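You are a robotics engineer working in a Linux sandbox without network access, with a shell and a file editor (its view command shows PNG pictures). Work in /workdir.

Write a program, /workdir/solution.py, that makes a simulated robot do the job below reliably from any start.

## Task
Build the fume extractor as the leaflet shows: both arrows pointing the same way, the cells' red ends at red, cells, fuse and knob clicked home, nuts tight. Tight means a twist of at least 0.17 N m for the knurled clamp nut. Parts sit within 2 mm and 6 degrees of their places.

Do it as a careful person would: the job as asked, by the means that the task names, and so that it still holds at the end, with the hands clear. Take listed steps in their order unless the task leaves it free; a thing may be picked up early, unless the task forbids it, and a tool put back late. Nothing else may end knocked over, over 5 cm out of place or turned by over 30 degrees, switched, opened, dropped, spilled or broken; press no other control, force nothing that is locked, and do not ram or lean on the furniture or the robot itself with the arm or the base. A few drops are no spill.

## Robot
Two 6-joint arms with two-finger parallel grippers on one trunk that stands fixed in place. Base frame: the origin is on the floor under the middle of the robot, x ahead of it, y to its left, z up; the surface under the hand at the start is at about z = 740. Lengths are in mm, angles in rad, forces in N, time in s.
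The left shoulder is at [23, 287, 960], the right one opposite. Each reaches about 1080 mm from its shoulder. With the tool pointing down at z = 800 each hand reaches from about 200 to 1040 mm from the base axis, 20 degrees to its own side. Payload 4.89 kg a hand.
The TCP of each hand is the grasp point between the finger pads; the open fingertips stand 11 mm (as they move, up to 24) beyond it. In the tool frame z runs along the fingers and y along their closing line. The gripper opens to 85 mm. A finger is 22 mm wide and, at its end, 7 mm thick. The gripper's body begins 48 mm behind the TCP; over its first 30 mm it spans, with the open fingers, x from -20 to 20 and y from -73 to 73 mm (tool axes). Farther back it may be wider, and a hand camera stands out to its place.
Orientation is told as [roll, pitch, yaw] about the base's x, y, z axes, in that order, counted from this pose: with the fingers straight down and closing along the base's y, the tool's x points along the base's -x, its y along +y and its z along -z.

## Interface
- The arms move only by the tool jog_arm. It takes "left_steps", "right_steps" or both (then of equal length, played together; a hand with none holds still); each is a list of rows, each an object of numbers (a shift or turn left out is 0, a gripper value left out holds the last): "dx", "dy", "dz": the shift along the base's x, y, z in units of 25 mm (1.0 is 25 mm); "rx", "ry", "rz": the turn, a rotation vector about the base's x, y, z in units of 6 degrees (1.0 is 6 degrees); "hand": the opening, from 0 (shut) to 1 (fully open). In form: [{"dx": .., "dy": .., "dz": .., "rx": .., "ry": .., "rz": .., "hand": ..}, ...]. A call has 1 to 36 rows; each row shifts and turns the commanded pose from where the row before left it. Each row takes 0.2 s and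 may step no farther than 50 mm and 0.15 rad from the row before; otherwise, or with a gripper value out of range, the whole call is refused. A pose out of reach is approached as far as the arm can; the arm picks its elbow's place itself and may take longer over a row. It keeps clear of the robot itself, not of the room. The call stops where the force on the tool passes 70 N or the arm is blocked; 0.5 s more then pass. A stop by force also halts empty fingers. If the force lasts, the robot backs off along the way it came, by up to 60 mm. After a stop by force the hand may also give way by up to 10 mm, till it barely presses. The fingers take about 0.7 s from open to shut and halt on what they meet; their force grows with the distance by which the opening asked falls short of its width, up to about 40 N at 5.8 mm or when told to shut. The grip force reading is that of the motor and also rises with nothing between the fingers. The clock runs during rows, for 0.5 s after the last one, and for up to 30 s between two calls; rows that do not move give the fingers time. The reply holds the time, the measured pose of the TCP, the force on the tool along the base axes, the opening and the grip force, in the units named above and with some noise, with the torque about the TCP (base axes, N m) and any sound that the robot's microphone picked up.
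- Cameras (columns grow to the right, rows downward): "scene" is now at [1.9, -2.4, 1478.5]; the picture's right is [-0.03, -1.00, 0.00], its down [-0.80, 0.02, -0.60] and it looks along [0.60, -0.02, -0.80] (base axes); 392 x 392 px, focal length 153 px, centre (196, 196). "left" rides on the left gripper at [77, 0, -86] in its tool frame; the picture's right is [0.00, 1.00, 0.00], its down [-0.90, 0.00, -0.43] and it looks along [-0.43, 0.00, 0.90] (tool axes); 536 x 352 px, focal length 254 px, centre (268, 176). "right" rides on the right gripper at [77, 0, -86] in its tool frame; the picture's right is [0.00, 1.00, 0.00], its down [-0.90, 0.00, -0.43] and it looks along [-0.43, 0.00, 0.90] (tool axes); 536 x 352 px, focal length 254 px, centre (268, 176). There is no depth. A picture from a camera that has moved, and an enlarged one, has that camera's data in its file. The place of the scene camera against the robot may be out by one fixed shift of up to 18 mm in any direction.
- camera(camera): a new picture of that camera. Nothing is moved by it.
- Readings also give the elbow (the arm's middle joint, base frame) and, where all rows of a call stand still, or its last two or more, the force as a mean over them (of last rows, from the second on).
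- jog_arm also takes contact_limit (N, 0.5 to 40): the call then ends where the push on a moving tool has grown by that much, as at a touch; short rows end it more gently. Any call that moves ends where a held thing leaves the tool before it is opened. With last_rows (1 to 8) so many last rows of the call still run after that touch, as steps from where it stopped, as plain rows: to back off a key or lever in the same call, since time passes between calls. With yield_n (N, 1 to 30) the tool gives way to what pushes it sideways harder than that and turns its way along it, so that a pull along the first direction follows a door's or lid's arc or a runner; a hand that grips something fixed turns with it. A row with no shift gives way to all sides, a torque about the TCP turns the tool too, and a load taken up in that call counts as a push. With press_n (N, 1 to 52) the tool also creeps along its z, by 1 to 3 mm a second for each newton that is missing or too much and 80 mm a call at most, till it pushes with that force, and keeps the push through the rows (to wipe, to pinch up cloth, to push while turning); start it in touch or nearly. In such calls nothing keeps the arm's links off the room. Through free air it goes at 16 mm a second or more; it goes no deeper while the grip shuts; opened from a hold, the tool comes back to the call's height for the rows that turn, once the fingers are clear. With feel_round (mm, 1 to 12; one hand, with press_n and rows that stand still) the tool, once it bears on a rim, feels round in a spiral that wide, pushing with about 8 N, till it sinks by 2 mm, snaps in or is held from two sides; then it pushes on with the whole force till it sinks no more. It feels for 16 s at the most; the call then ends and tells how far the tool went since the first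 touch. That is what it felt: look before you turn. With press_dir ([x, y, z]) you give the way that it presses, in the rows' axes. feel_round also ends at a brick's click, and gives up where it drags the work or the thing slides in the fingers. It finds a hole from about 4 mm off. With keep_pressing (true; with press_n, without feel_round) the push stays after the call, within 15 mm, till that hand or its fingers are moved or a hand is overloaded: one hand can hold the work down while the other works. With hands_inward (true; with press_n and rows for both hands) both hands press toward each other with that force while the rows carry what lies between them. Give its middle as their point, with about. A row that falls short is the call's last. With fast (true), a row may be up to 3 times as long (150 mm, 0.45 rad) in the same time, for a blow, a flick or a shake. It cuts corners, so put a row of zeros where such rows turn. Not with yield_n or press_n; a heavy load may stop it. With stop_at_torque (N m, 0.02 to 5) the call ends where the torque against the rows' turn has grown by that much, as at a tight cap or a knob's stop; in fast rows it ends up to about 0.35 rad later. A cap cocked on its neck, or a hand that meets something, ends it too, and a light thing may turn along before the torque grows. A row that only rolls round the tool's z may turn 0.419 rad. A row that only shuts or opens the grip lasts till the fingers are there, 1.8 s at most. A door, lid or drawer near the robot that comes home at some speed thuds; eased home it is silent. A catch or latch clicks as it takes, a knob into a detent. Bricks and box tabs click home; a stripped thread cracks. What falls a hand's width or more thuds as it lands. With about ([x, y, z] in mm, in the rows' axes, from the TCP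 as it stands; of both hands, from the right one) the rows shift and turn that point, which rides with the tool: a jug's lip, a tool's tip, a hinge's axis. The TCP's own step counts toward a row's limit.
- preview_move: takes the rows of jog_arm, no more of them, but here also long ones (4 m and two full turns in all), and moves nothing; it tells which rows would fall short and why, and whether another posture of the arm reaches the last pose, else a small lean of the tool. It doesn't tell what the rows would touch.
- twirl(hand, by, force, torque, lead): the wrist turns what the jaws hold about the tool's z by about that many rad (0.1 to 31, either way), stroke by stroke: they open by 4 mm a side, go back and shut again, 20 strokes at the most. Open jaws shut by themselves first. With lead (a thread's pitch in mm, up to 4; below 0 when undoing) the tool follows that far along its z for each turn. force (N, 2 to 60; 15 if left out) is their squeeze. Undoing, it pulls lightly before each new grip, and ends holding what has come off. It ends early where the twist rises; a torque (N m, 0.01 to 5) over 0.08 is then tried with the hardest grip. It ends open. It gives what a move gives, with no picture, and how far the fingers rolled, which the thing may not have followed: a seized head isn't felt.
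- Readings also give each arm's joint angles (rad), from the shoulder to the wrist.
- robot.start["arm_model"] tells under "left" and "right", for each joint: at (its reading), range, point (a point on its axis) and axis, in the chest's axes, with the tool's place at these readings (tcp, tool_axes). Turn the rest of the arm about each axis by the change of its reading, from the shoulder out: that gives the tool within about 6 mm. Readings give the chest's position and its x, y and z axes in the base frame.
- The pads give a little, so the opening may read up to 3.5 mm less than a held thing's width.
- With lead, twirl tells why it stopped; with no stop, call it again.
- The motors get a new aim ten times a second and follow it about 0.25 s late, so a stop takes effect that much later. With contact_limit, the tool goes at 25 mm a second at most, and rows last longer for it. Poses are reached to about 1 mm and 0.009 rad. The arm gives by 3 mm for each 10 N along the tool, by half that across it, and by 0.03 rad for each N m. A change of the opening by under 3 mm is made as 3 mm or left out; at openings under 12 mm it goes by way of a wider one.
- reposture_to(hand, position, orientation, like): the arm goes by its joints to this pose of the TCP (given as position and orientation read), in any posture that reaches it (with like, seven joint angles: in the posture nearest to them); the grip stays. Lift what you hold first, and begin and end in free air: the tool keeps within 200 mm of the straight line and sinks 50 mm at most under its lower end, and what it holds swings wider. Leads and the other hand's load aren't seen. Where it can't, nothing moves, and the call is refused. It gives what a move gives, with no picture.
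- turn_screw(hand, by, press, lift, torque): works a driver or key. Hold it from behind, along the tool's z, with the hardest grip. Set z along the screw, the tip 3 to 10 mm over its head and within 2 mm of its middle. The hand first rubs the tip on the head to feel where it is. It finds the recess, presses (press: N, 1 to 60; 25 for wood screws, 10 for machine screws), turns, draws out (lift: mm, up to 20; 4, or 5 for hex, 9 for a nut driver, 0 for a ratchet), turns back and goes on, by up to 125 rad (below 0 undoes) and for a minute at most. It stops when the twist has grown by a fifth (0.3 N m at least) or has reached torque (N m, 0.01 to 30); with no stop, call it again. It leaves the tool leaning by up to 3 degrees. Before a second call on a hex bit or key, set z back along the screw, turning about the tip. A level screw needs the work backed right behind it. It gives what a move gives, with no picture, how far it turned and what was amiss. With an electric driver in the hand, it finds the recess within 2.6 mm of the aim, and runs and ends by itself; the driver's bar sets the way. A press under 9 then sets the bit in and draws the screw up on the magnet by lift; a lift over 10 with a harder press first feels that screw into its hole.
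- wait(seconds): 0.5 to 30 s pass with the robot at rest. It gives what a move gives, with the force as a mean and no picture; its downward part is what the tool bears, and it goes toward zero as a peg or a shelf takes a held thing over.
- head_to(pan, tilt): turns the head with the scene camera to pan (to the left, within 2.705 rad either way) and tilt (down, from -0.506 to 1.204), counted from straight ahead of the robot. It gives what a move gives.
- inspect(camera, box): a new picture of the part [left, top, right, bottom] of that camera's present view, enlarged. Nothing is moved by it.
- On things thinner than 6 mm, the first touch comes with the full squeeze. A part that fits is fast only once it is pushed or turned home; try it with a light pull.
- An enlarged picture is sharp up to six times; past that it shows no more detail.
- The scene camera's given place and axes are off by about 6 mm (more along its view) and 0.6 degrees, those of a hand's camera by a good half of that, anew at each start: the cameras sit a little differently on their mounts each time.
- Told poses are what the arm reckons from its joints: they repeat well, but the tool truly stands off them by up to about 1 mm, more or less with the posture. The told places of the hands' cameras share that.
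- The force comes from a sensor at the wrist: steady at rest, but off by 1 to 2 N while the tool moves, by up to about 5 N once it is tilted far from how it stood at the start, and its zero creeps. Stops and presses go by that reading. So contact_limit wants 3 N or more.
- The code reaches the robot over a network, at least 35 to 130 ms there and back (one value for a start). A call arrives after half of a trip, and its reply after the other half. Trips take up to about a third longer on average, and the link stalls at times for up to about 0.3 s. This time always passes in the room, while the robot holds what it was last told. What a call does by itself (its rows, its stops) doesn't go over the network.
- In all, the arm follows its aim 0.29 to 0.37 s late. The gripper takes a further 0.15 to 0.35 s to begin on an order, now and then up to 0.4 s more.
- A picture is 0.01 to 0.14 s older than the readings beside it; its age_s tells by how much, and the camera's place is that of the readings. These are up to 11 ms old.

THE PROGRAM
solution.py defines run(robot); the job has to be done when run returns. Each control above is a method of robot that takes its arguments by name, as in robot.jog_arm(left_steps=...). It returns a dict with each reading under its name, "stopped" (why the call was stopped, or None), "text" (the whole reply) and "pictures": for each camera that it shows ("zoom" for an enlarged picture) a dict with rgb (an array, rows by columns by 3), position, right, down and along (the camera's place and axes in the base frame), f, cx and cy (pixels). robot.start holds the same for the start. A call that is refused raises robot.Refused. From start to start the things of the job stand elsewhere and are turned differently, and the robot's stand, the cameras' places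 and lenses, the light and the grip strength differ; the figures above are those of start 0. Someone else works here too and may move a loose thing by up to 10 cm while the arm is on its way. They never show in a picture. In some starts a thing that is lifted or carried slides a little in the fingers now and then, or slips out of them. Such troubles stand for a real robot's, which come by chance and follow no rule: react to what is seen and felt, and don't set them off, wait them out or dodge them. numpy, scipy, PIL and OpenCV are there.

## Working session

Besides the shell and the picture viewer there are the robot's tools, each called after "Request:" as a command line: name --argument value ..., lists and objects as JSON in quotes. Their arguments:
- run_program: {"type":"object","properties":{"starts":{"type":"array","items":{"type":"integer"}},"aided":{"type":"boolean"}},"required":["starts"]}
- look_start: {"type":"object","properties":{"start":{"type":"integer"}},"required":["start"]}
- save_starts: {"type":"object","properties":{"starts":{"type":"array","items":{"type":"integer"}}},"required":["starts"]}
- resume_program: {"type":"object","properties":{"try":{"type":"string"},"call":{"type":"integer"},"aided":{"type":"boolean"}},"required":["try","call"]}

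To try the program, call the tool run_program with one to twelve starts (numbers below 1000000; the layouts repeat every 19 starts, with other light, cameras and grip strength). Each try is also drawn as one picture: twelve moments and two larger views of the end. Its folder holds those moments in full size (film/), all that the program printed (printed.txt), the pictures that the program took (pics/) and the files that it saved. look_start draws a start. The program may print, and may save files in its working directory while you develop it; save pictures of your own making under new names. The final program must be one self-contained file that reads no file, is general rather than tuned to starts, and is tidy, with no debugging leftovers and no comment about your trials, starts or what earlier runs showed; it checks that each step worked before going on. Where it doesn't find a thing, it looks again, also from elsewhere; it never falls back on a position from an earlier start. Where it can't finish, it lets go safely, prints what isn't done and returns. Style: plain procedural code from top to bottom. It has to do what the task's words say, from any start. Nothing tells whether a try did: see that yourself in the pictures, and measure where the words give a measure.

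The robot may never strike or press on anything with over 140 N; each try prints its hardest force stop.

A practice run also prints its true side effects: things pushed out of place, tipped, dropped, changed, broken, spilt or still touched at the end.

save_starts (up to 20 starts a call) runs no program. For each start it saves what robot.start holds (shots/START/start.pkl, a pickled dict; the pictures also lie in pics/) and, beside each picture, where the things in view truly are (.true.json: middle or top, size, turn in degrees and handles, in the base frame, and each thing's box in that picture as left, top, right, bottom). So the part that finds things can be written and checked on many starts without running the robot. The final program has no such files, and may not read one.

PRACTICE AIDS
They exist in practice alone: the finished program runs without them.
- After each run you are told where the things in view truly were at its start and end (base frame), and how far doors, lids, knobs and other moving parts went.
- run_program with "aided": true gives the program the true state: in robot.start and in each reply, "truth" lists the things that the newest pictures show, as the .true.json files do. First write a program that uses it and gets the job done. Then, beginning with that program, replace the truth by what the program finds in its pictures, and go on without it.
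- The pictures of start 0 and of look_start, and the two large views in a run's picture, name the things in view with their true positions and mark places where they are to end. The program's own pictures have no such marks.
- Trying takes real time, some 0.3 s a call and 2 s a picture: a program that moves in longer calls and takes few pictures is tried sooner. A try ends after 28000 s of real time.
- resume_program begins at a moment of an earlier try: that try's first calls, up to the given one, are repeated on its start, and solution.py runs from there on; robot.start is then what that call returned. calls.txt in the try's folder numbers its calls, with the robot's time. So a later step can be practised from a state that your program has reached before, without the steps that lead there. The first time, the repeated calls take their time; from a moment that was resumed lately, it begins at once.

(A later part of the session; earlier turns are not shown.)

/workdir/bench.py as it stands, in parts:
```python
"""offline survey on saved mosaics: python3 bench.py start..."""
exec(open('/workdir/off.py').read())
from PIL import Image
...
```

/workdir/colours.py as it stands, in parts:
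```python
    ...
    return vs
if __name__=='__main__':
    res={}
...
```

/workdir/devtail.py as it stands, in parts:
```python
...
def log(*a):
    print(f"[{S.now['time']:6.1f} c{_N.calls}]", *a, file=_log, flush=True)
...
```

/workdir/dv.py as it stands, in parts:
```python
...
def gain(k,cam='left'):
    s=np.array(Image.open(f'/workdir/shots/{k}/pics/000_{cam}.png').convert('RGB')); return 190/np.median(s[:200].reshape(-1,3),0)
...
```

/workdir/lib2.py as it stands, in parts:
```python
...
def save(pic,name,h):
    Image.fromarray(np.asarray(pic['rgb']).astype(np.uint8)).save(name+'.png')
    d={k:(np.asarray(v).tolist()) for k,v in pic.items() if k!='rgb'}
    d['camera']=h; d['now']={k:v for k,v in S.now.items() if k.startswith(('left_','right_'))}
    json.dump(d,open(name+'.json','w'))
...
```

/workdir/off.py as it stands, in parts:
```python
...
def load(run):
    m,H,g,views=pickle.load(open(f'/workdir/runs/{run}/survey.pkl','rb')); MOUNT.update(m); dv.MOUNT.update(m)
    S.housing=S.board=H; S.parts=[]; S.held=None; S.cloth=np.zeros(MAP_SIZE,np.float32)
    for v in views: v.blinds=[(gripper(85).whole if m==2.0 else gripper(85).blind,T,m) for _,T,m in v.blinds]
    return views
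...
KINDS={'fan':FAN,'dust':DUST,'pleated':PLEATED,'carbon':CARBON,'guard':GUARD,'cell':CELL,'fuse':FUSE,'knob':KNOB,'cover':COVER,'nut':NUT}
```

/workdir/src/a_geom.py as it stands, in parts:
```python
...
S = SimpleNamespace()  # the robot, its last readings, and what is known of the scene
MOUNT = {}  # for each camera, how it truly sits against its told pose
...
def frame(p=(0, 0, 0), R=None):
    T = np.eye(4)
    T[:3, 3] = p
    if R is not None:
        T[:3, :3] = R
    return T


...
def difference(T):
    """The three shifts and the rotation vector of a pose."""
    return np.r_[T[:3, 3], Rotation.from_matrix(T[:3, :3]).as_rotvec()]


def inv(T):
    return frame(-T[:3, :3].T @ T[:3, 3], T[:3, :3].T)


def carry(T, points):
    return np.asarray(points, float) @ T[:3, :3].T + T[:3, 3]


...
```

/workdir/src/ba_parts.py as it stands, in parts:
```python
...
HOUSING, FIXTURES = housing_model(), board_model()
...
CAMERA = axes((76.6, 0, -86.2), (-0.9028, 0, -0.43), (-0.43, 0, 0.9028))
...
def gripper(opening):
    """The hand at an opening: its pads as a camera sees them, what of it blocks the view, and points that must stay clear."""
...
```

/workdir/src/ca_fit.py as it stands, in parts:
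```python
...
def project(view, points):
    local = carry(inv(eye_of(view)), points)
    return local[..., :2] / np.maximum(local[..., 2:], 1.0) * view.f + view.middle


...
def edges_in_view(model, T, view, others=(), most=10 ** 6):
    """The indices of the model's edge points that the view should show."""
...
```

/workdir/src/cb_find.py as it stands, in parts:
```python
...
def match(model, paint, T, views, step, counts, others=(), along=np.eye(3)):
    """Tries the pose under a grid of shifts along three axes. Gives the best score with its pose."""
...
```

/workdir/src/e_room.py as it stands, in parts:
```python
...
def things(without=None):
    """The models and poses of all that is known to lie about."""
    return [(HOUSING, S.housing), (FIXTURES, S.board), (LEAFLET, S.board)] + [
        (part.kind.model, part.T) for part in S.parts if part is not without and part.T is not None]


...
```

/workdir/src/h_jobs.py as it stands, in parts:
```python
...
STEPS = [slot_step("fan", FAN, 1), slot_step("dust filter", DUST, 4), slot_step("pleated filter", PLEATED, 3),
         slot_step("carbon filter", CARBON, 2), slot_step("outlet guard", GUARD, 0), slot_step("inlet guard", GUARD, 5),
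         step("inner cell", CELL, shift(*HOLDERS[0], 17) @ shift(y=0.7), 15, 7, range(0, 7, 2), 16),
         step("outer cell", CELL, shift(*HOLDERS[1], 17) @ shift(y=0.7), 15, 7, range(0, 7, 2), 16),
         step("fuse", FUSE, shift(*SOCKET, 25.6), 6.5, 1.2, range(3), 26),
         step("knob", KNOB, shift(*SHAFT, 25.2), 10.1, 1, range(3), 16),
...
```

View /tmp/m.jpg

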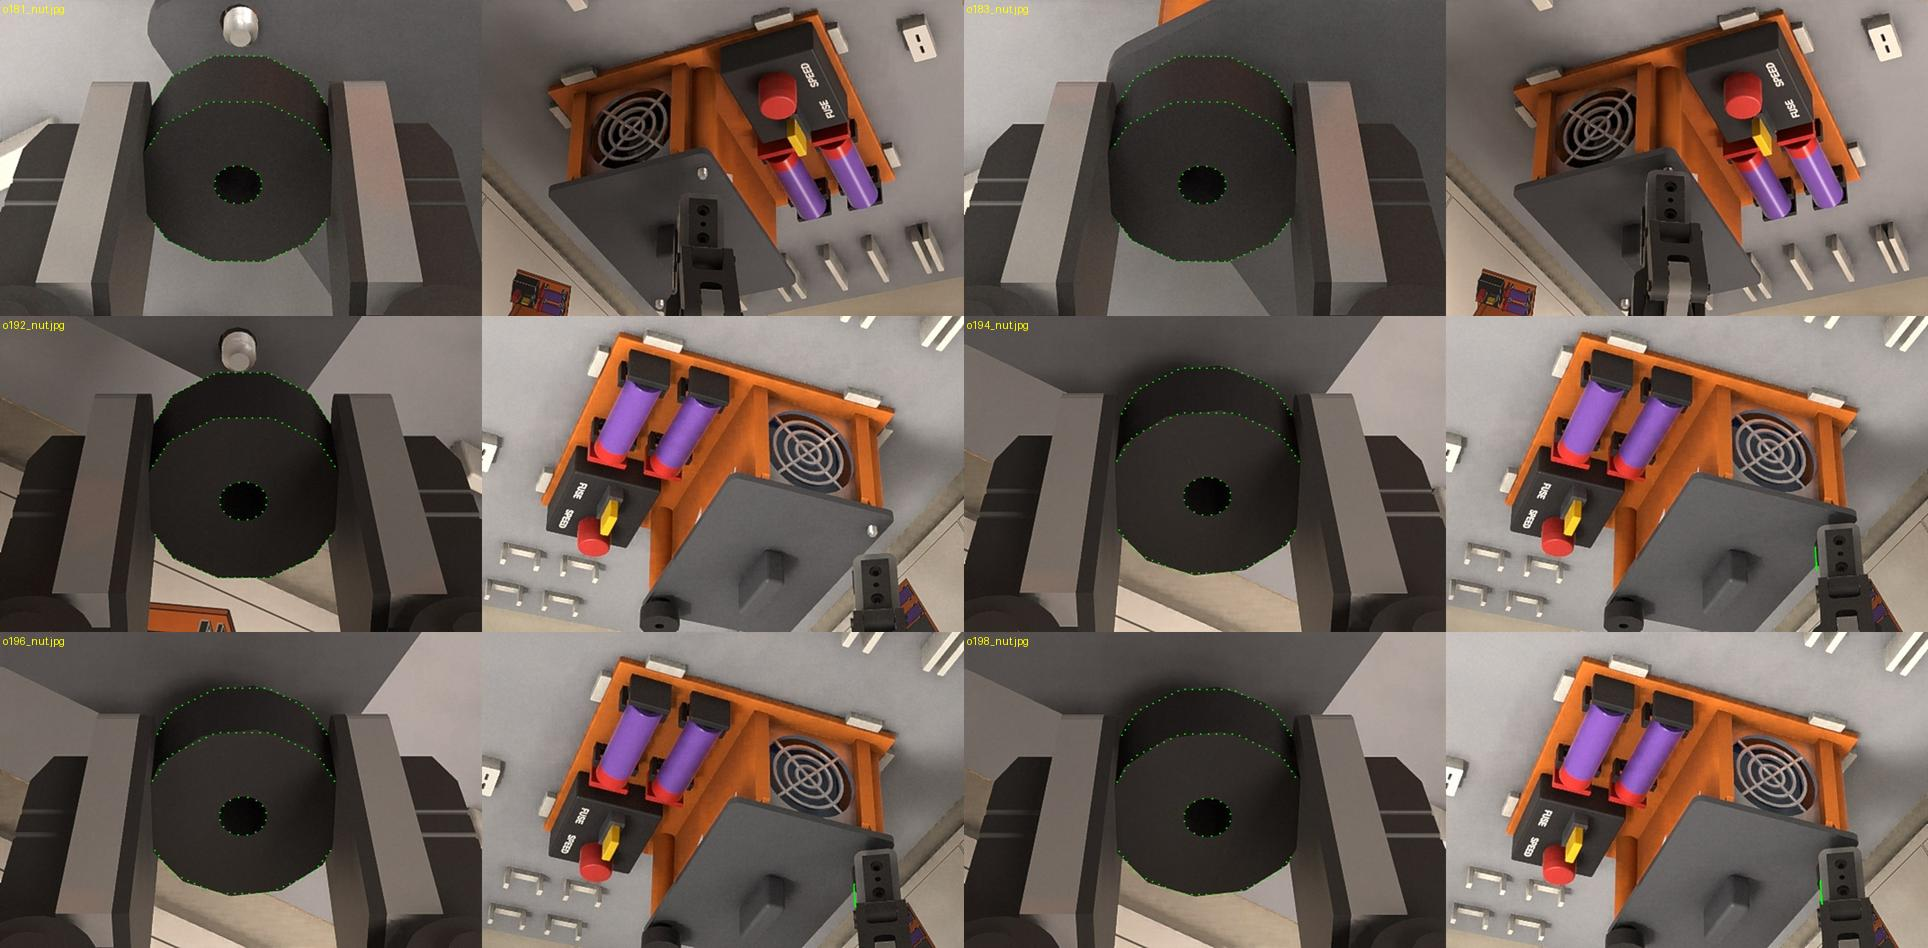

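```bash
cd /workdir && cat > hs.py <<'E'
import re,glob,sys,numpy as np,collections
rows=[];side=[];own=collections.defaultdict(list)
for f in sorted(glob.glob('runs/01[7-9]_*/log.txt')+glob.glob('runs/02*/log.txt')):
    job='';prev=None;started=False
    for l in open(f):
        m=re.search(r'======= ([a-z ]+)$',l.strip())
        if m and 'done' not in l: job=m.group(1); started=True
        m=re.match(r'\[ *([\d.]+) c(\d+)\] housing (\w+) ([\d.]+) \[(.*)\]',l)
        if m and started:
            c,h,s,d=int(m[2]),m[3],float(m[4]),np.array(m[5].split(),float)
            if prev and prev[0]==c and prev[1]==h:
                acc=s>max(0.45,prev[2]+0.1)
                rows.append((f,job,h,prev[2],s,d,acc))
            elif prev and prev[1]!=h and c-prev[0]<=3: side.append((f,job,s,np.linalg.norm(d[:3]),np.linalg.norm(d[3:])))
            else: own[job].append(s)
            prev=(c,h,s)
print(len(rows),'fallbacks',sum(r[-1] for r in rows),'accepted')
for r in rows:
    if r[-1]: print(r[0][5:16],*r[1:])
for j,v in own.items(): print(j,len(v),np.percentile(v,[0,2,10,50]).round(2))
a=np.array([s[2:] for s in side if '024_start65' not in s[0]]); print('side',len(a),np.percentile(a,[0,1,50,99,100],axis=0).round(2))
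for s in side:
    if (s[2]<0.4 or s[3]>2.5) and '024_start65' not in s[0]: print(s)
E
python3 hs.py
```

```text
77 fallbacks 49 accepted
022_start48 pleated filter left 0.41 0.73 [ 0.25 -1.63  1.    0.   -0.    0.02] True
022_start48 pleated filter right 0.42 0.65 [-0.03  1.86 -1.94  0.    0.01 -0.11] True
022_start48 outlet guard left 0.49 0.64 [ 0.59 -0.99  1.96  0.   -0.   -0.07] True
022_start48 inlet guard left 0.29 0.72 [-1.31  0.42 -1.97 -0.    0.    0.21] True
022_start48 inner cell right 0.52 0.75 [ 0.46 -0.1   1.   -0.    0.   -0.18] True
022_start48 cover left 0.29 0.66 [ 0.01  1.04 -0.99 -0.    0.    0.01] True
022_start48 cover left 0.43 0.66 [ 0.19 -1.03  0.02 -0.    0.01 -0.02] True
022_start48 near nut left 0.43 0.61 [-0.24  0.95 -0.99  0.    0.   -0.25] True
022_start48 near nut left 0.5 0.69 [ 0.08 -0.61  2.98  0.   -0.    0.21] True
022_start48 near nut left 0.35 0.75 [ 0.22  0.01 -2.   -0.    0.    0.01] True
022_start50 carbon filter left 0.52 0.64 [ 0.24 -0.51  0.99  0.   -0.   -0.1 ] True
022_start50 inlet guard left 0.3 0.72 [-0.4   1.11 -1.    0.   -0.   -0.05] True
022_start50 inner cell right 0.53 0.76 [ 0.12 -0.94  0.03 -0.    0.   -0.11] True
022_start50 cover right 0.51 0.64 [ 0.57  0.32  0.98 -0.   -0.01  0.02] True
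022_start50 near nut left 0.42 0.64 [-0.69  0.21 -0.02 -0.   -0.    0.  ] True
022_start50 near nut left 0.55 0.71 [ 0.02 -0.35 -1.01 -0.   -0.   -0.01] True
022_start51 knob right 0.52 0.66 [ 0.27 -0.29 -0.98 -0.    0.   -0.38] True
022_start51 near nut left 0.49 0.68 [-0.53  0.28  1.   -0.    0.    0.3 ] True
022_start54 fuse right 0.38 0.54 [-0.09  0.72  0.04 -0.    0.01 -0.11] True
022_start54 knob left 0.39 0.58 [-0.18 -1.23 -0.04  0.   -0.    0.38] True
022_start54 cover left 0.42 0.76 [ 0.64  0.75  0.    0.    0.   -0.28] True
022_start55 cover right 0.33 0.59 [ 0.11  0.75 -0.99  0.    0.   -0.52] True
022_start55 cover right 0.4 0.59 [ 0.47  0.07  2.99 -0.   -0.01  0.63] True
022_start55 near nut left 0.43 0.69 [ 0.09 -0.31 -2.99  0.    0.   -0.35] True
022_start55 far nut left 0.44 0.63 [-0.6   0.34  1.    0.   -0.    0.1 ] True
023_start50 far nut left 0.37 0.49 [ 0.18  0.83  1.    0.   -0.    0.11] True
023_start50 far nut left 0.44 0.61 [ 0.33  0.07 -1.   -0.    0.    0.17] True
024_start56 cover right 0.53 0.74 [ 0.67  0.26  0.01 -0.    0.   -0.2 ] True
024_start56 near nut left 0.36 0.68 [-0.29 -0.3   1.   -0.   -0.    0.09] True
024_start56 far nut left 0.4 0.51 [ 1.28  1.03  0.99 -0.   -0.    0.33] True
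024_start60 cover right 0.37 0.62 [ 0.6   0.54 -0.    0.    0.   -0.2 ] True
024_start60 near nut left 0.45 0.79 [-0.33 -0.72  0.   -0.   -0.    0.1 ] True
024_start60 far nut left 0.53 0.65 [ 0.04  0.41 -0.99 -0.    0.   -0.04] True
024_start64 cover right 0.5 0.67 [ 0.98 -0.68  0.99 -0.   -0.   -0.  ] True
024_start64 near nut left 0.4 0.68 [-0.54  0.37 -1.99 -0.   -0.   -0.34] True
024_start64 near nut left 0.46 0.66 [-0.99 -0.68 -0.99 -0.    0.    0.34] True
024_start64 far nut left 0.42 0.66 [-0.49  1.24  1.    0.    0.    0.2 ] True
024_start64 far nut left 0.44 0.65 [ 1.17  0.64  0.99 -0.   -0.   -0.11] True
024_start65 far nut right 0.47 0.7 [-0.7   1.7  -4.   -0.    0.    0.07] True
024_start65 far nut right 0.34 0.65 [-2.09  1.54 -4.   -0.    0.    0.21] True
024_start65 far nut right 0.28 0.54 [-1.2   0.43  3.   -0.    0.    0.23] True
024_start65 far nut right 0.24 0.48 [-0.74  0.39  3.   -0.   -0.    0.27] True
024_start69 knob right 0.5 0.62 [-0.62  0.02  0.    0.   -0.   -0.25] True
024_start69 near nut right 0.49 0.72 [-0.2  -0.65 -0.99 -0.    0.    0.45] True
024_start69 far nut left 0.53 0.65 [ 0.78 -0.14  1.    0.   -0.   -0.25] True
024_start69 far nut left 0.43 0.66 [ 0.12  0.91  0.02 -0.    0.    0.05] True
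024_start72 cover right 0.5 0.62 [ 0.46 -0.49  0.    0.    0.   -0.16] True
024_start72 near nut left 0.48 0.76 [-0.9   0.22  0.    0.    0.    0.23] True
024_start72 far nut right 0.51 0.68 [ 0.2   0.3  -1.   -0.    0.   -0.08] True
fan 47 [0.64 0.65 0.72 0.77]
dust filter 52 [0.6  0.63 0.68 0.73]
pleated filter 47 [0.41 0.42 0.64 0.72]
carbon filter 47 [0.49 0.5  0.66 0.71]
outlet guard 50 [0.49 0.49 0.57 0.66]
inlet guard 46 [0.29 0.3  0.56 0.67]
inner cell 74 [0.36 0.4  0.55 0.68]
outer cell 76 [0.36 0.38 0.4  0.67]
fuse 75 [0.47 0.53 0.57 0.69]
knob 70 [0.07 0.12 0.29 0.66]
cover 57 [0.03 0.09 0.33 0.54]
near nut 62 [0.05 0.05 0.06 0.6 ]
far nut 62 [0.03 0.03 0.04 0.48]
side 2027 [[0.3  0.   0.  ]
 [0.38 0.02 0.  ]
 [0.65 0.75 0.11]
 [0.8  3.48 0.48]
 [0.82 4.26 0.52]]
('runs/018_start41/log.txt', 'inner cell', 0.52, np.float64(3.2723386132856116), np.float64(0.39862262855989505))
('runs/018_start41/log.txt', 'outer cell', 0.52, np.float64(3.038107963848553), np.float64(0.3802630668366309))
('runs/018_start41/log.txt', 'outer cell', 0.53, np.float64(3.144789341116508), np.float64(0.37589892258425006))
('runs/018_start41/log.txt', 'outer cell', 0.52, np.float64(3.128881589322293), np.float64(0.3646916505762094))
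('runs/018_start41/log.txt', 'outer cell', 0.54, np.float64(3.090242708914625), np.float64(0.3807886552931954))
('runs/018_start41/log.txt', 'outer cell', 0.52, np.float64(3.0661539426454114), np.float64(0.3455430508634199))
('runs/018_start41/log.txt', 'outer cell', 0.53, np.float64(2.9527783526705824), np.float64(0.3940812099047606))
('runs/018_start41/log.txt', 'outer cell', 0.53, np.float64(3.066936582324453), np.float64(0.37013511046643494))
('runs/018_start41/log.txt', 'outer cell', 0.52, np.float64(2.836229891951638), np.float64(0.2792848008753788))
('runs/018_start41/log.txt', 'outer cell', 0.53, np.float64(2.927797807226449), np.float64(0.3087069808086626))
('runs/018_start41/log.txt', 'outer cell', 0.54, np.float64(2.981593533666184), np.float64(0.3479942528261063))
('runs/018_start41/log.txt', 'outer cell', 0.53, np.float64(3.0374660491929784), np.float64(0.3397057550292606))
('runs/018_start41/log.txt', 'outer cell', 0.53, np.float64(3.030033003120593), np.float64(0.4154515615568198))
('runs/018_start41/log.txt', 'outer cell', 0.54, np.float64(3.0025322646059944), np.float64(0.3745664160065608))
('runs/018_start41/log.txt', 'outer cell', 0.54, np.float64(3.0394242875913196), np.float64(0.39446165846632036))
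('runs/018_start41/log.txt', 'outer cell', 0.54, np.float64(2.93685205619895), np.float64(0.40037482438335203))
('runs/018_start41/log.txt', 'outer cell', 0.54, np.float64(3.0602124109283655), np.float64(0.39673668849754745))
('runs/018_start41/log.txt', 'outer cell', 0.54, np.float64(2.9644729717101486), np.float64(0.39319206502674997))
('runs/018_start41/log.txt', 'fuse', 0.54, np.float64(3.0121752937038706), np.float64(0.4739198244429114))
('runs/018_start41/log.txt', 'fuse', 0.54, np.float64(3.052523546182732), np.float64(0.436692111217961))
('runs/018_start41/log.txt', 'fuse', 0.53, np.float64(3.0661050210323846), np.float64(0.49315312023751806))
('runs/018_start41/log.txt', 'fuse', 0.54, np.float64(3.0530149033373553), np.float64(0.4272001872658765))
('runs/018_start41/log.txt', 'fuse', 0.54, np.float64(3.027160385575895), np.float64(0.4874423042781576))
('runs/018_start41/log.txt', 'fuse', 0.54, np.float64(3.0604901568212894), np.float64(0.48631265663151313))
('runs/018_start41/log.txt', 'knob', 0.52, np.float64(3.016554325716678), np.float64(0.4439594576084622))
('runs/018_start41/log.txt', 'cover', 0.51, np.float64(3.7057522852991673), np.float64(0.47895720059312186))
('runs/018_start41/log.txt', 'cover', 0.38, np.float64(0.07483314773547883), np.float64(0.01))
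('runs/018_start41/log.txt', 'cover', 0.52, np.float64(3.6306886399139215), np.float64(0.46626172907499064))
('runs/018_start41/log.txt', 'cover', 0.3, np.float64(0.03605551275463989), np.float64(0.01))
('runs/018_start41/log.txt', 'cover', 0.53, np.float64(3.716032830856046), np.float64(0.5020956084253276))
('runs/018_start41/log.txt', 'cover', 0.52, np.float64(3.538403594843302), np.float64(0.4259107887809371))
('runs/018_start41/log.txt', 'cover', 0.39, np.float64(0.09433981132056603), np.float64(0.02))
('runs/018_start41/log.txt', 'cover', 0.52, np.float64(3.535703607487483), np.float64(0.5069516742254631))
('runs/018_start41/log.txt', 'cover', 0.52, np.float64(3.544079570212836), np.float64(0.4693612681080534))
('runs/018_start41/log.txt', 'cover', 0.53, np.float64(3.5233364869112345), np.float64(0.4509988913511872))
('runs/018_start41/log.txt', 'cover', 0.38, np.float64(0.07348469228349536), np.float64(0.01))
('runs/018_start41/log.txt', 'cover', 0.53, np.float64(3.569271634381446), np.float64(0.48795491595023405))
('runs/018_start41/log.txt', 'cover', 0.52, np.float64(3.5066508237918415), np.float64(0.4243819034784589))
('runs/018_start41/log.txt', 'cover', 0.54, np.float64(2.997415553439329), np.float64(0.41012193308819755))
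('runs/018_start41/log.txt', 'cover', 0.51, np.float64(3.496412447066278), np.float64(0.391279950930277))
('runs/018_start41/log.txt', 'cover', 0.53, np.float64(3.4110115801621075), np.float64(0.4382921400162225))
('runs/018_start41/log.txt', 'cover', 0.52, np.float64(3.4745647209398762), np.float64(0.4754997371187496))
('runs/018_start41/log.txt', 'cover', 0.53, np.float64(3.4120961299471033), np.float64(0.5033885179461287))
('runs/018_start41/log.txt', 'cover', 0.53, np.float64(3.4927066867975043), np.float64(0.46151923036857306))
('runs/018_start41/log.txt', 'cover', 0.53, np.float64(3.4912748387945625), np.float64(0.4730750469005948))
('runs/018_start41/log.txt', 'cover', 0.52, np.float64(3.4469406725384757), np.float64(0.4586937976471886))
('runs/018_start41/log.txt', 'cover', 0.52, np.float64(3.440363352903295), np.float64(0.4478839135311738))
('runs/018_start45/log.txt', 'inner cell', 0.38, np.float64(0.0818535277187245), np.float64(0.01))
('runs/018_start45/log.txt', 'inner cell', 0.33, np.float64(0.10677078252031312), np.float64(0.01414213562373095))
('runs/018_start45/log.txt', 'inner cell', 0.34, np.float64(0.14317821063276354), np.float64(0.03162277660168379))
('runs/018_start45/log.txt', 'inner cell', 0.38, np.float64(0.12083045973594572), np.float64(0.02))
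('runs/018_start45/log.txt', 'inner cell', 0.38, np.float64(0.1673320053068151), np.float64(0.022360679774997897))
('runs/018_start45/log.txt', 'outer cell', 0.3, np.float64(0.07071067811865477), np.float64(0.01))
('runs/018_start45/log.txt', 'outer cell', 0.38, np.float64(0.11180339887498948), np.float64(0.01414213562373095))
('runs/018_start45/log.txt', 'outer cell', 0.39, np.float64(0.11224972160321824), np.float64(0.02))
('runs/018_start45/log.txt', 'outer cell', 0.36, np.float64(0.10677078252031312), np.float64(0.0))
('runs/018_start45/log.txt', 'outer cell', 0.36, np.float64(0.12124355652982141), np.float64(0.01))
('runs/018_start45/log.txt', 'outer cell', 0.37, np.float64(0.10392304845413264), np.float64(0.01))
('runs/018_start45/log.txt', 'outer cell', 0.36, np.float64(0.07071067811865477), np.float64(0.01))
('runs/018_start45/log.txt', 'outer cell', 0.39, np.float64(0.11045361017187261), np.float64(0.01))
('runs/018_start45/log.txt', 'outer cell', 0.64, np.float64(2.5790114385167042), np.float64(0.18788294228055935))
('runs/018_start45/log.txt', 'outer cell', 0.63, np.float64(2.7160817366198686), np.float64(0.21283796653792764))
('runs/018_start45/log.txt', 'outer cell', 0.63, np.float64(2.7307141922947555), np.float64(0.21656407827707713))
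('runs/018_start45/log.txt', 'outer cell', 0.64, np.float64(2.6709548854295537), np.float64(0.21283796653792764))
('runs/018_start45/log.txt', 'outer cell', 0.64, np.float64(2.6521312184731736), np.float64(0.20149441679609886))
('runs/018_start45/log.txt', 'outer cell', 0.63, np.float64(2.689256402799852), np.float64(0.19209372712298547))
('runs/018_start45/log.txt', 'outer cell', 0.64, np.float64(2.723325173386388), np.float64(0.20469489490458723))
('runs/018_start45/log.txt', 'outer cell', 0.64, np.float64(2.8269241234953584), np.float64(0.1979898987322333))
('runs/018_start45/log.txt', 'outer cell', 0.63, np.float64(3.1958410473613985), np.float64(0.220454076850486))
('runs/018_start45/log.txt', 'knob', 0.65, np.float64(3.4288190386778945), np.float64(0.2215851980616034))
('runs/018_start45/log.txt', 'knob', 0.39, np.float64(0.030000000000000002), np.float64(0.0))
('runs/018_start45/log.txt', 'knob', 0.64, np.float64(3.4059213144169966), np.float64(0.21189620100417092))
('runs/018_start45/log.txt', 'knob', 0.37, np.float64(0.05385164807134504), np.float64(0.0))
('runs/018_start45/log.txt', 'knob', 0.64, np.float64(3.3656054433043687), np.float64(0.21118712081942875))
('runs/018_start45/log.txt', 'knob', 0.39, np.float64(0.03162277660168379), np.float64(0.0))
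('runs/018_start45/log.txt', 'knob', 0.64, np.float64(3.3951877709487586), np.float64(0.22226110770892868))
('runs/018_start45/log.txt', 'knob', 0.38, np.float64(0.03162277660168379), np.float64(0.0))
('runs/018_start45/log.txt', 'knob', 0.64, np.float64(3.4800287355135446), np.float64(0.20149441679609886))
('runs/018_start45/log.txt', 'knob', 0.64, np.float64(3.3621719170797917), np.float64(0.20615528128088303))
('runs/018_start45/log.txt', 'knob', 0.64, np.float64(3.3476110885226795), np.float64(0.20322401432901574))
('runs/018_start45/log.txt', 'knob', 0.37, np.float64(0.08124038404635961), np.float64(0.017320508075688773))
('runs/018_start45/log.txt', 'knob', 0.64, np.float64(3.5647300038011296), np.float64(0.1972308292331602))
('runs/018_start45/log.txt', 'knob', 0.37, np.float64(0.03162277660168379), np.float64(0.0))
('runs/018_start45/log.txt', 'knob', 0.64, np.float64(3.4783185593041934), np.float64(0.2092844953645635))
('runs/018_start45/log.txt', 'knob', 0.37, np.float64(0.04358898943540673), np.float64(0.01))
('runs/018_start45/log.txt', 'knob', 0.65, np.float64(3.4417146889305044), np.float64(0.21283796653792764))
('runs/022_start48/log.txt', 'dust filter', 0.7, np.float64(2.7421706730252953), np.float64(0.21954498400100148))
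('runs/022_start48/log.txt', 'dust filter', 0.71, np.float64(2.750181812171697), np.float64(0.2535744466621193))
('runs/022_start48/log.txt', 'dust filter', 0.71, np.float64(2.7342457826610977), np.float64(0.21748563170931545))
('runs/022_start48/log.txt', 'dust filter', 0.71, np.float64(2.7459970866699766), np.float64(0.2142428528562855))
('runs/022_start48/log.txt', 'dust filter', 0.7, np.float64(2.5970175201565353), np.float64(0.22759613353482083))
('runs/022_start48/log.txt', 'carbon filter', 0.71, np.float64(3.359226101351322), np.float64(0.2481934729198171))
('runs/022_start48/log.txt', 'carbon filter', 0.71, np.float64(3.3425140239047617), np.float64(0.26551836094703507))
('runs/022_start48/log.txt', 'outlet guard', 0.73, np.float64(3.261303420413378), np.float64(0.23366642891095846))
('runs/022_start48/log.txt', 'outlet guard', 0.73, np.float64(3.2575143898377488), np.float64(0.2433105012119288))
('runs/022_start48/log.txt', 'outlet guard', 0.73, np.float64(3.299348420521846), np.float64(0.2433105012119288))
('runs/022_start48/log.txt', 'outlet guard', 0.73, np.float64(3.2181982536817086), np.float64(0.25317977802344327))
('runs/022_start48/log.txt', 'outlet guard', 0.73, np.float64(3.20221798133731), np.float64(0.232163735324878))
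('runs/022_start48/log.txt', 'inlet guard', 0.67, np.float64(3.5852614967391148), np.float64(0.13601470508735444))
('runs/022_start48/log.txt', 'inlet guard', 0.68, np.float64(3.480502837234873), np.float64(0.12884098726725127))
('runs/022_start48/log.txt', 'inlet guard', 0.68, np.float64(3.477499101365808), np.float64(0.12124355652982141))
('runs/022_start48/log.txt', 'cover', 0.69, np.float64(3.8701162773229436), np.float64(0.1307669683062202))
('runs/022_start48/log.txt', 'cover', 0.7, np.float64(3.8407941887062886), np.float64(0.12688577540449522))
('runs/022_start48/log.txt', 'near nut', 0.7, np.float64(4.2579102855743685), np.float64(0.38910152916687435))
('runs/022_start50/log.txt', 'pleated filter', 0.7, np.float64(2.6991480137258126), np.float64(0.24289915602982237))
('runs/022_start50/log.txt', 'pleated filter', 0.69, np.float64(2.743282705081633), np.float64(0.23515952032609694))
('runs/022_start50/log.txt', 'pleated filter', 0.7, np.float64(2.631900454044567), np.float64(0.24269322199023194))
('runs/022_start50/log.txt', 'pleated filter', 0.7, np.float64(2.580968810350098), np.float64(0.2353720459187964))
('runs/022_start50/log.txt', 'carbon filter', 0.7, np.float64(2.640151510803878), np.float64(0.286705423736629))
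('runs/022_start50/log.txt', 'carbon filter', 0.7, np.float64(2.5314027731674784), np.float64(0.30016662039607267))
('runs/022_start50/log.txt', 'inlet guard', 0.65, np.float64(2.7450865195836722), np.float64(0.18055470085267789))
('runs/022_start50/log.txt', 'inlet guard', 0.66, np.float64(2.7328007611240155), np.float64(0.18708286933869706))
('runs/022_start50/log.txt', 'near nut', 0.7, np.float64(2.5257078215819027), np.float64(0.2643860813280457))
('runs/022_start54/log.txt', 'outer cell', 0.66, np.float64(2.5080071770232237), np.float64(0.08246211251235322))
('runs/022_start54/log.txt', 'fuse', 0.38, np.float64(0.06403124237432849), np.float64(0.01414213562373095))
('runs/022_start55/log.txt', 'cover', 0.33, np.float64(0.08544003745317531), np.float64(0.0))
('runs/023_start50/log.txt', 'far nut', 0.67, np.float64(2.638275952208184), np.float64(0.2580697580112788))
('runs/023_start50/log.txt', 'far nut', 0.68, np.float64(2.6497735752324196), np.float64(0.29832867780352595))
('runs/024_start56/log.txt', 'inner cell', 0.57, np.float64(2.5236679654819887), np.float64(0.23043437243605824))
('runs/024_start60/log.txt', 'cover', 0.37, np.float64(0.0670820393249937), np.float64(0.0))
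```

```bash
cd /workdir && cat off.py xr.py x7.py; ls runs/024_start65/pics | sed -n '1,6p;330,345p'; ls runs/024_start65 | grep -v jpg; cat runs/024_start65/pics/$(ls runs/024_start65/pics | grep json | sed -n 100p); sed -n '574,584p' runs/024_start65/calls.txt | cut -c1-200
```

```text
"""offline: load everything and a saved survey"""
import glob, os, time, pickle, json, sys
for _f in sorted(glob.glob('/workdir/src/*.py')): exec(compile(open(_f).read(),_f,'exec'))
np.set_printoptions(suppress=True,precision=2,linewidth=200)
import dv
def load(run):
    m,H,g,views=pickle.load(open(f'/workdir/runs/{run}/survey.pkl','rb')); MOUNT.update(m); dv.MOUNT.update(m)
    S.housing=S.board=H; S.parts=[]; S.held=None; S.cloth=np.zeros(MAP_SIZE,np.float32)
    for v in views: v.blinds=[(gripper(85).whole if m==2.0 else gripper(85).blind,T,m) for _,T,m in v.blinds]
    return views
def truth(k):
    th={}
    for f in glob.glob(f'/workdir/shots/{k%19}/pics/*.true.json'):
        for t in json.load(open(f))['things']: th[(t['name'],tuple(t['centre']))]=t
    return list(th.values())
KINDS={'fan':FAN,'dust':DUST,'pleated':PLEATED,'carbon':CARBON,'guard':GUARD,'cell':CELL,'fuse':FUSE,'knob':KNOB,'cover':COVER,'nut':NUT}
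class _Proxy:
    def __init__(s, r, start): s.r, s.start = r, start
    def __getattr__(s, n): return getattr(s.r, n)
def restore(robot, run, n, hand):
    d = _pickle.load(open(f'/workdir/runs/{run}/state{n}.pkl', 'rb')); vars(S).update(d['S']); MOUNT.update(d['MOUNT'])
    S.robot = _Proxy(robot, d['start']); S.now = robot.start; S.working = hand; S.misses = []; S.guesses = []
    S.parts = [SimpleNamespace(**{**p, 'kind': KINDS[p['kind']]}) for p in d['parts']]
_look = look_at
def look_at(part):
    views = _look(part); _N.looks = getattr(_N, 'looks', 0) + 1
    _pickle.dump(dict(views=[SimpleNamespace(**{**vars(v), 'smooth': None, 'maps': {}, 'blinds': [(None, T, m) for _, T, m in v.blinds]}) for v in views], T=part.T, jaws={h: jaws(h) for h in SIDE},
        kind=[n for n, k in KINDS.items() if k is part.kind][0], others=[([n for n, k in KINDS.items() if k is p.kind][0], p.T) for p in S.parts if p is not part and p.T is not None],
        S={k: getattr(S, k) for k in ('housing', 'board', 'gain')}, MOUNT=MOUNT), open(f'look{_N.looks:03d}.pkl', 'wb'))
    log('look', _N.looks)
    return views
def run(robot):
    restore(robot, '022_start50', 12, 'left'); _N.most = 4
    part = next(p for p in loose_parts() if p.kind is NUT)
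    part.T = part.last = S.housing @ shift(40, 25, 69.3)
    try: print(build_in(STEPS[12]))
    finally: print('t', round(S.now['time']), 'cpu', round(_time.process_time()), 'notes', ' '.join(_N.notes))
000_left.json
000_left.png
000_right.json
000_right.png
000_scene.json
000_scene.png
413_zoom.png
414_zoom.json
414_zoom.png
415_zoom.json
415_zoom.png
418_zoom.json
418_zoom.png
419_zoom.json
419_zoom.png
420_zoom.json
420_zoom.png
428_zoom.json
428_zoom.png
431_zoom.json
431_zoom.png
432_zoom.json
calls.txt
film
film.png
log.txt
pics
printed.txt
solution.py
state1.pkl
state10.pkl
state11.pkl
state12.pkl
state13.pkl
state2.pkl
state3.pkl
state4.pkl
state5.pkl
state6.pkl
state7.pkl
state8.pkl
state9.pkl
{"position": [628.7, -61.4, 975.0], "right": [0.0054, 1.0, 0.0058], "down": [0.904, -0.0074, 0.4275], "along": [0.4276, 0.0029, -0.904], "f": 364.2, "cx": 269.1, "cy": 252.8, "age_s": 0.037}574 1031.0 s jog_arm
575 1034.4 s jog_arm
576 1036.6 s jog_arm
577 1036.7 s inspect
578 1037.0 s inspect
579 1037.1 s inspect
580 1038.7 s jog_arm
581 1040.2 s jog_arm
582 1040.3 s inspect
583 1040.6 s inspect
584 1040.7 s inspect
```

```bash
cd /workdir && cat > hv.py <<'E'
exec(open('/workdir/off.py').read())
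import re
from PIL import Image
def checks(run):
    """the working hand's housing checks with a part in hand"""
    job=-1;way=None;out=[];prev=None
    for l in open(f'runs/{run}/log.txt'):
        if re.search(r'======= [a-z ]+$',l.strip()) and 'done' not in l: job+=1
        m=re.search(r'plan .* (left|right) hold (\d+)/(\d+)',l)
        if m: hand=m[1]; way=int(m[2])
        if '>> put_in' in l: on=True
        if '<< put_in' in l: way=None
        m=re.match(r'\[ *([\d.]+) c(\d+)\] housing (\w+) ([\d.]+) \[(.*)\]',l)
        if m and job>0 and way is not None and m[3]==hand and int(m[2])!=prev:
            prev=int(m[2]); out.append((job,hand,way,prev))
    return out
def setup(run,job,hand,way,c):
    d=pickle.load(open(f'runs/{run}/state{job}.pkl','rb')); d1=pickle.load(open(f'runs/{run}/state1.pkl','rb'))
    vars(S).update(d['S']); MOUNT.update(d['MOUNT']); S.sites=d1['S']['sites']; S.housing=S.sites[hand]
    S.parts=[SimpleNamespace(**{**p,'kind':KINDS[p['kind']]}) for p in d['parts'] if p['built']]
    j=json.load(open(f'runs/{run}/pics/{c:03d}_zoom.json')); rgb=np.array(Image.open(f'runs/{run}/pics/{c:03d}_zoom.png'))[...,:3]
    R=Rotation.from_matrix(np.stack([j['right'],j['down'],j['along']],1)).as_matrix(); told=frame(j['position'],R); T=told@inv(CAMERA)
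    kind=STEPS[job].kind; w=kind.holds[way]
    v=SimpleNamespace(camera=hand,rgb=rgb,smooth=cv2.GaussianBlur((rgb*S.gain[hand]).astype(np.float32),(0,0),0.7),told=told,f=j['f'],middle=np.array([j['cx'],j['cy']]),blinds=[(gripper(round(w.width)).blind,T,1.0)],grain=3.0,maps={})
    return v,things()[1:]+[(kind.model,T@inv(w.G))]
def d6(T): return difference(T)*[1,1,1,57.3,57.3,57.3]
def overlay(view,items,others=(),s=1.8):
    im=cv2.resize(np.ascontiguousarray(view.rgb).astype(np.uint8),None,fx=s,fy=s,interpolation=cv2.INTER_CUBIC)
    for k,(m,T) in enumerate(items):
        for u in project(view,carry(T,m.points[edges_in_view(m,T,view,others)])):
            cv2.circle(im,(int((u[0]*s-0.5)*16),int((u[1]*s-0.5)*16)),14,[(0,255,0),(0,255,255),(255,0,255)][k%3],-1,cv2.LINE_AA,4)
    return im
if __name__=='__main__':
    ims=[]
    for run,c in (('024_start65',577),('024_start65',542),('024_start64',None),('024_start56',None)):
        ch=[x for x in checks(run) if x[3]==c or (c is None and x[0]==12)][0]
        v,o=setup(run,*ch); ims.append(overlay(v,[(HOUSING,S.housing)],o)); print(run,ch,len(edges_in_view(HOUSING,S.housing,v,o)))
    Image.fromarray(np.vstack([np.hstack(ims[:2]),np.hstack(ims[2:])])).save('/tmp/m.jpg',quality=90)
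E
python3 hv.py
```

```text
Traceback (most recent call last):
  File "/workdir/hv.py", line 37, in <module>
    v,o=setup(run,*ch); ims.append(overlay(v,[(HOUSING,S.housing)],o)); print(run,ch,len(edges_in_view(HOUSING,S.housing,v,o)))
        ~~~~~^^^^^^^^^
  File "/workdir/hv.py", line 21, in setup
    j=json.load(open(f'runs/{run}/pics/{c:03d}_zoom.json')); rgb=np.array(Image.open(f'runs/{run}/pics/{c:03d}_zoom.png'))[...,:3]
                ~~~~^^^^^^^^^^^^^^^^^^^^^^^^^^^^^^^^^^^^^^
FileNotFoundError: [Errno 2] No such file or directory: 'runs/024_start65/pics/577_zoom.json'
```

View /tmp/m.jpg

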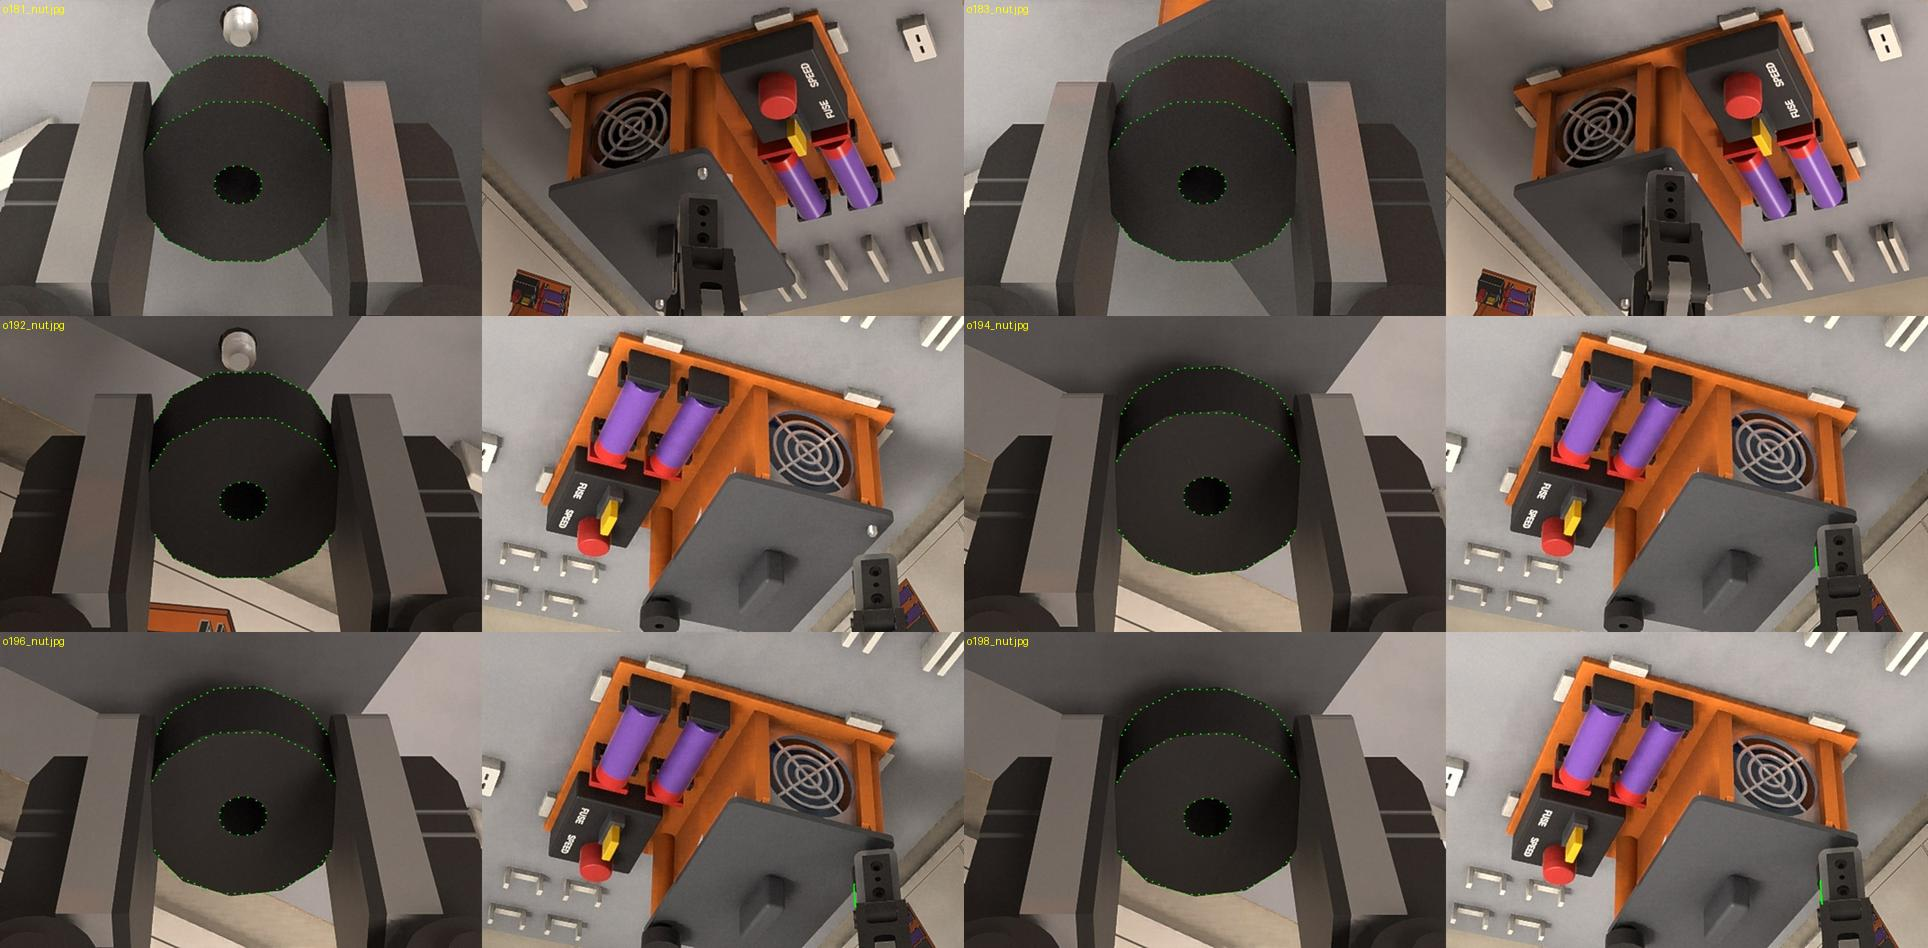

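```bash
cd /workdir && ls runs/024_start65/pics | grep png | tr '\n' ' ' | cut -c1-1500; echo; ls runs/024_start65/pics | grep png | tail -30 | tr '\n' ' '; echo; ls runs/024_start65/pics | grep -c png; ls runs/024_start56/pics | grep -c png;  ls runs/024_start56/pics | grep png | tail -30 | tr '\n' ' '
```

```text
000_left.png 000_right.png 000_scene.png 001_zoom.png 002_zoom.png 003_left.png 004_right.png 008_zoom.png 011_zoom.png 013_zoom.png 016_zoom.png 018_zoom.png 019_zoom.png 024_zoom.png 026_zoom.png 029_zoom.png 031_zoom.png 034_zoom.png 035_zoom.png 037_right.png 038_zoom.png 039_zoom.png 040_zoom.png 042_zoom.png 043_zoom.png 044_zoom.png 045_zoom.png 047_zoom.png 048_zoom.png 049_zoom.png 050_zoom.png 053_right.png 054_zoom.png 055_zoom.png 056_zoom.png 057_zoom.png 059_zoom.png 063_left.png 064_zoom.png 065_zoom.png 066_zoom.png 067_zoom.png 070_zoom.png 072_zoom.png 076_zoom.png 085_zoom.png 086_zoom.png 087_zoom.png 090_zoom.png 091_zoom.png 092_zoom.png 096_zoom.png 097_zoom.png 098_zoom.png 101_zoom.png 102_zoom.png 103_zoom.png 107_zoom.png 108_zoom.png 109_zoom.png 119_zoom.png 121_zoom.png 122_zoom.png 125_zoom.png 127_zoom.png 131_zoom.png 141_zoom.png 142_zoom.png 143_zoom.png 146_zoom.png 147_zoom.png 148_zoom.png 157_zoom.png 160_zoom.png 161_zoom.png 163_zoom.png 166_zoom.png 169_zoom.png 178_zoom.png 179_zoom.png 180_zoom.png 183_zoom.png 184_zoom.png 186_zoom.png 195_zoom.png 197_zoom.png 198_zoom.png 200_zoom.png 203_zoom.png 206_zoom.png 215_zoom.png 216_zoom.png 217_zoom.png 220_zoom.png 221_zoom.png 222_zoom.png 225_zoom.png 226_zoom.png 227_zoom.png 231_zoom.png 232_zoom.png 233_zoom.png 236_zoom.png 237_zoom.png 238_zoom.png 247_zoom.png 249_zoom.png 250_zoom.png 252_zoom.png 255_zoom.png 258_zoom.png 267_zoom.png 268_zoom.png 269_zoom.png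 272_zoom.png 

867_zoom.png 868_zoom.png 870_zoom.png 873_zoom.png 875_zoom.png 877_zoom.png 880_right.png 881_zoom.png 882_zoom.png 883_zoom.png 884_zoom.png 885_zoom.png 887_right.png 888_zoom.png 889_zoom.png 890_zoom.png 891_zoom.png 892_zoom.png 893_zoom.png 896_left.png 897_zoom.png 898_zoom.png 899_zoom.png 900_zoom.png 901_zoom.png 902_zoom.png 905_zoom.png 907_zoom.png 909_zoom.png 911_zoom.png 
422
286
635_zoom.png 636_zoom.png 637_zoom.png 640_zoom.png 641_zoom.png 642_zoom.png 645_zoom.png 646_zoom.png 647_zoom.png 650_zoom.png 651_zoom.png 652_zoom.png 663_zoom.png 665_zoom.png 666_zoom.png 669_zoom.png 671_zoom.png 676_zoom.png 684_zoom.png 685_zoom.png 686_zoom.png 689_zoom.png 690_zoom.png 691_zoom.png 694_zoom.png 695_zoom.png 696_zoom.png 707_zoom.png 709_zoom.png 710_zoom.png 
```

```bash
cd /workdir && python3 - <<'E'
s=open('hv.py').read()
s=s.replace("    j=json.load(open(f'runs/{run}/pics/{c:03d}_zoom.json')); rgb=np.array(Image.open(f'runs/{run}/pics/{c:03d}_zoom.png'))[...,:3]",
"""    calls=[int(l.split()[0]) for l in open(f'runs/{run}/calls.txt') if l.split()[-1] in('inspect','camera')]
    files=sorted(glob.glob(f'runs/{run}/pics/*.png'),key=lambda f:int(os.path.basename(f).split('_')[0]))[3:]; assert len(files)==len(calls),(len(files),len(calls))
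    f=files[calls.index(c)]; j=json.load(open(f[:-3]+'json')); rgb=np.array(Image.open(f))[...,:3]""")
open('hv.py','w').write(s)
E
python3 hv.py
```

```text
024_start65 (12, 'right', 0, 577) 93
024_start65 (11, 'left', 0, 542) 632
024_start64 (12, 'left', 1, 660) 231
024_start56 (12, 'left', 0, 628) 152
```

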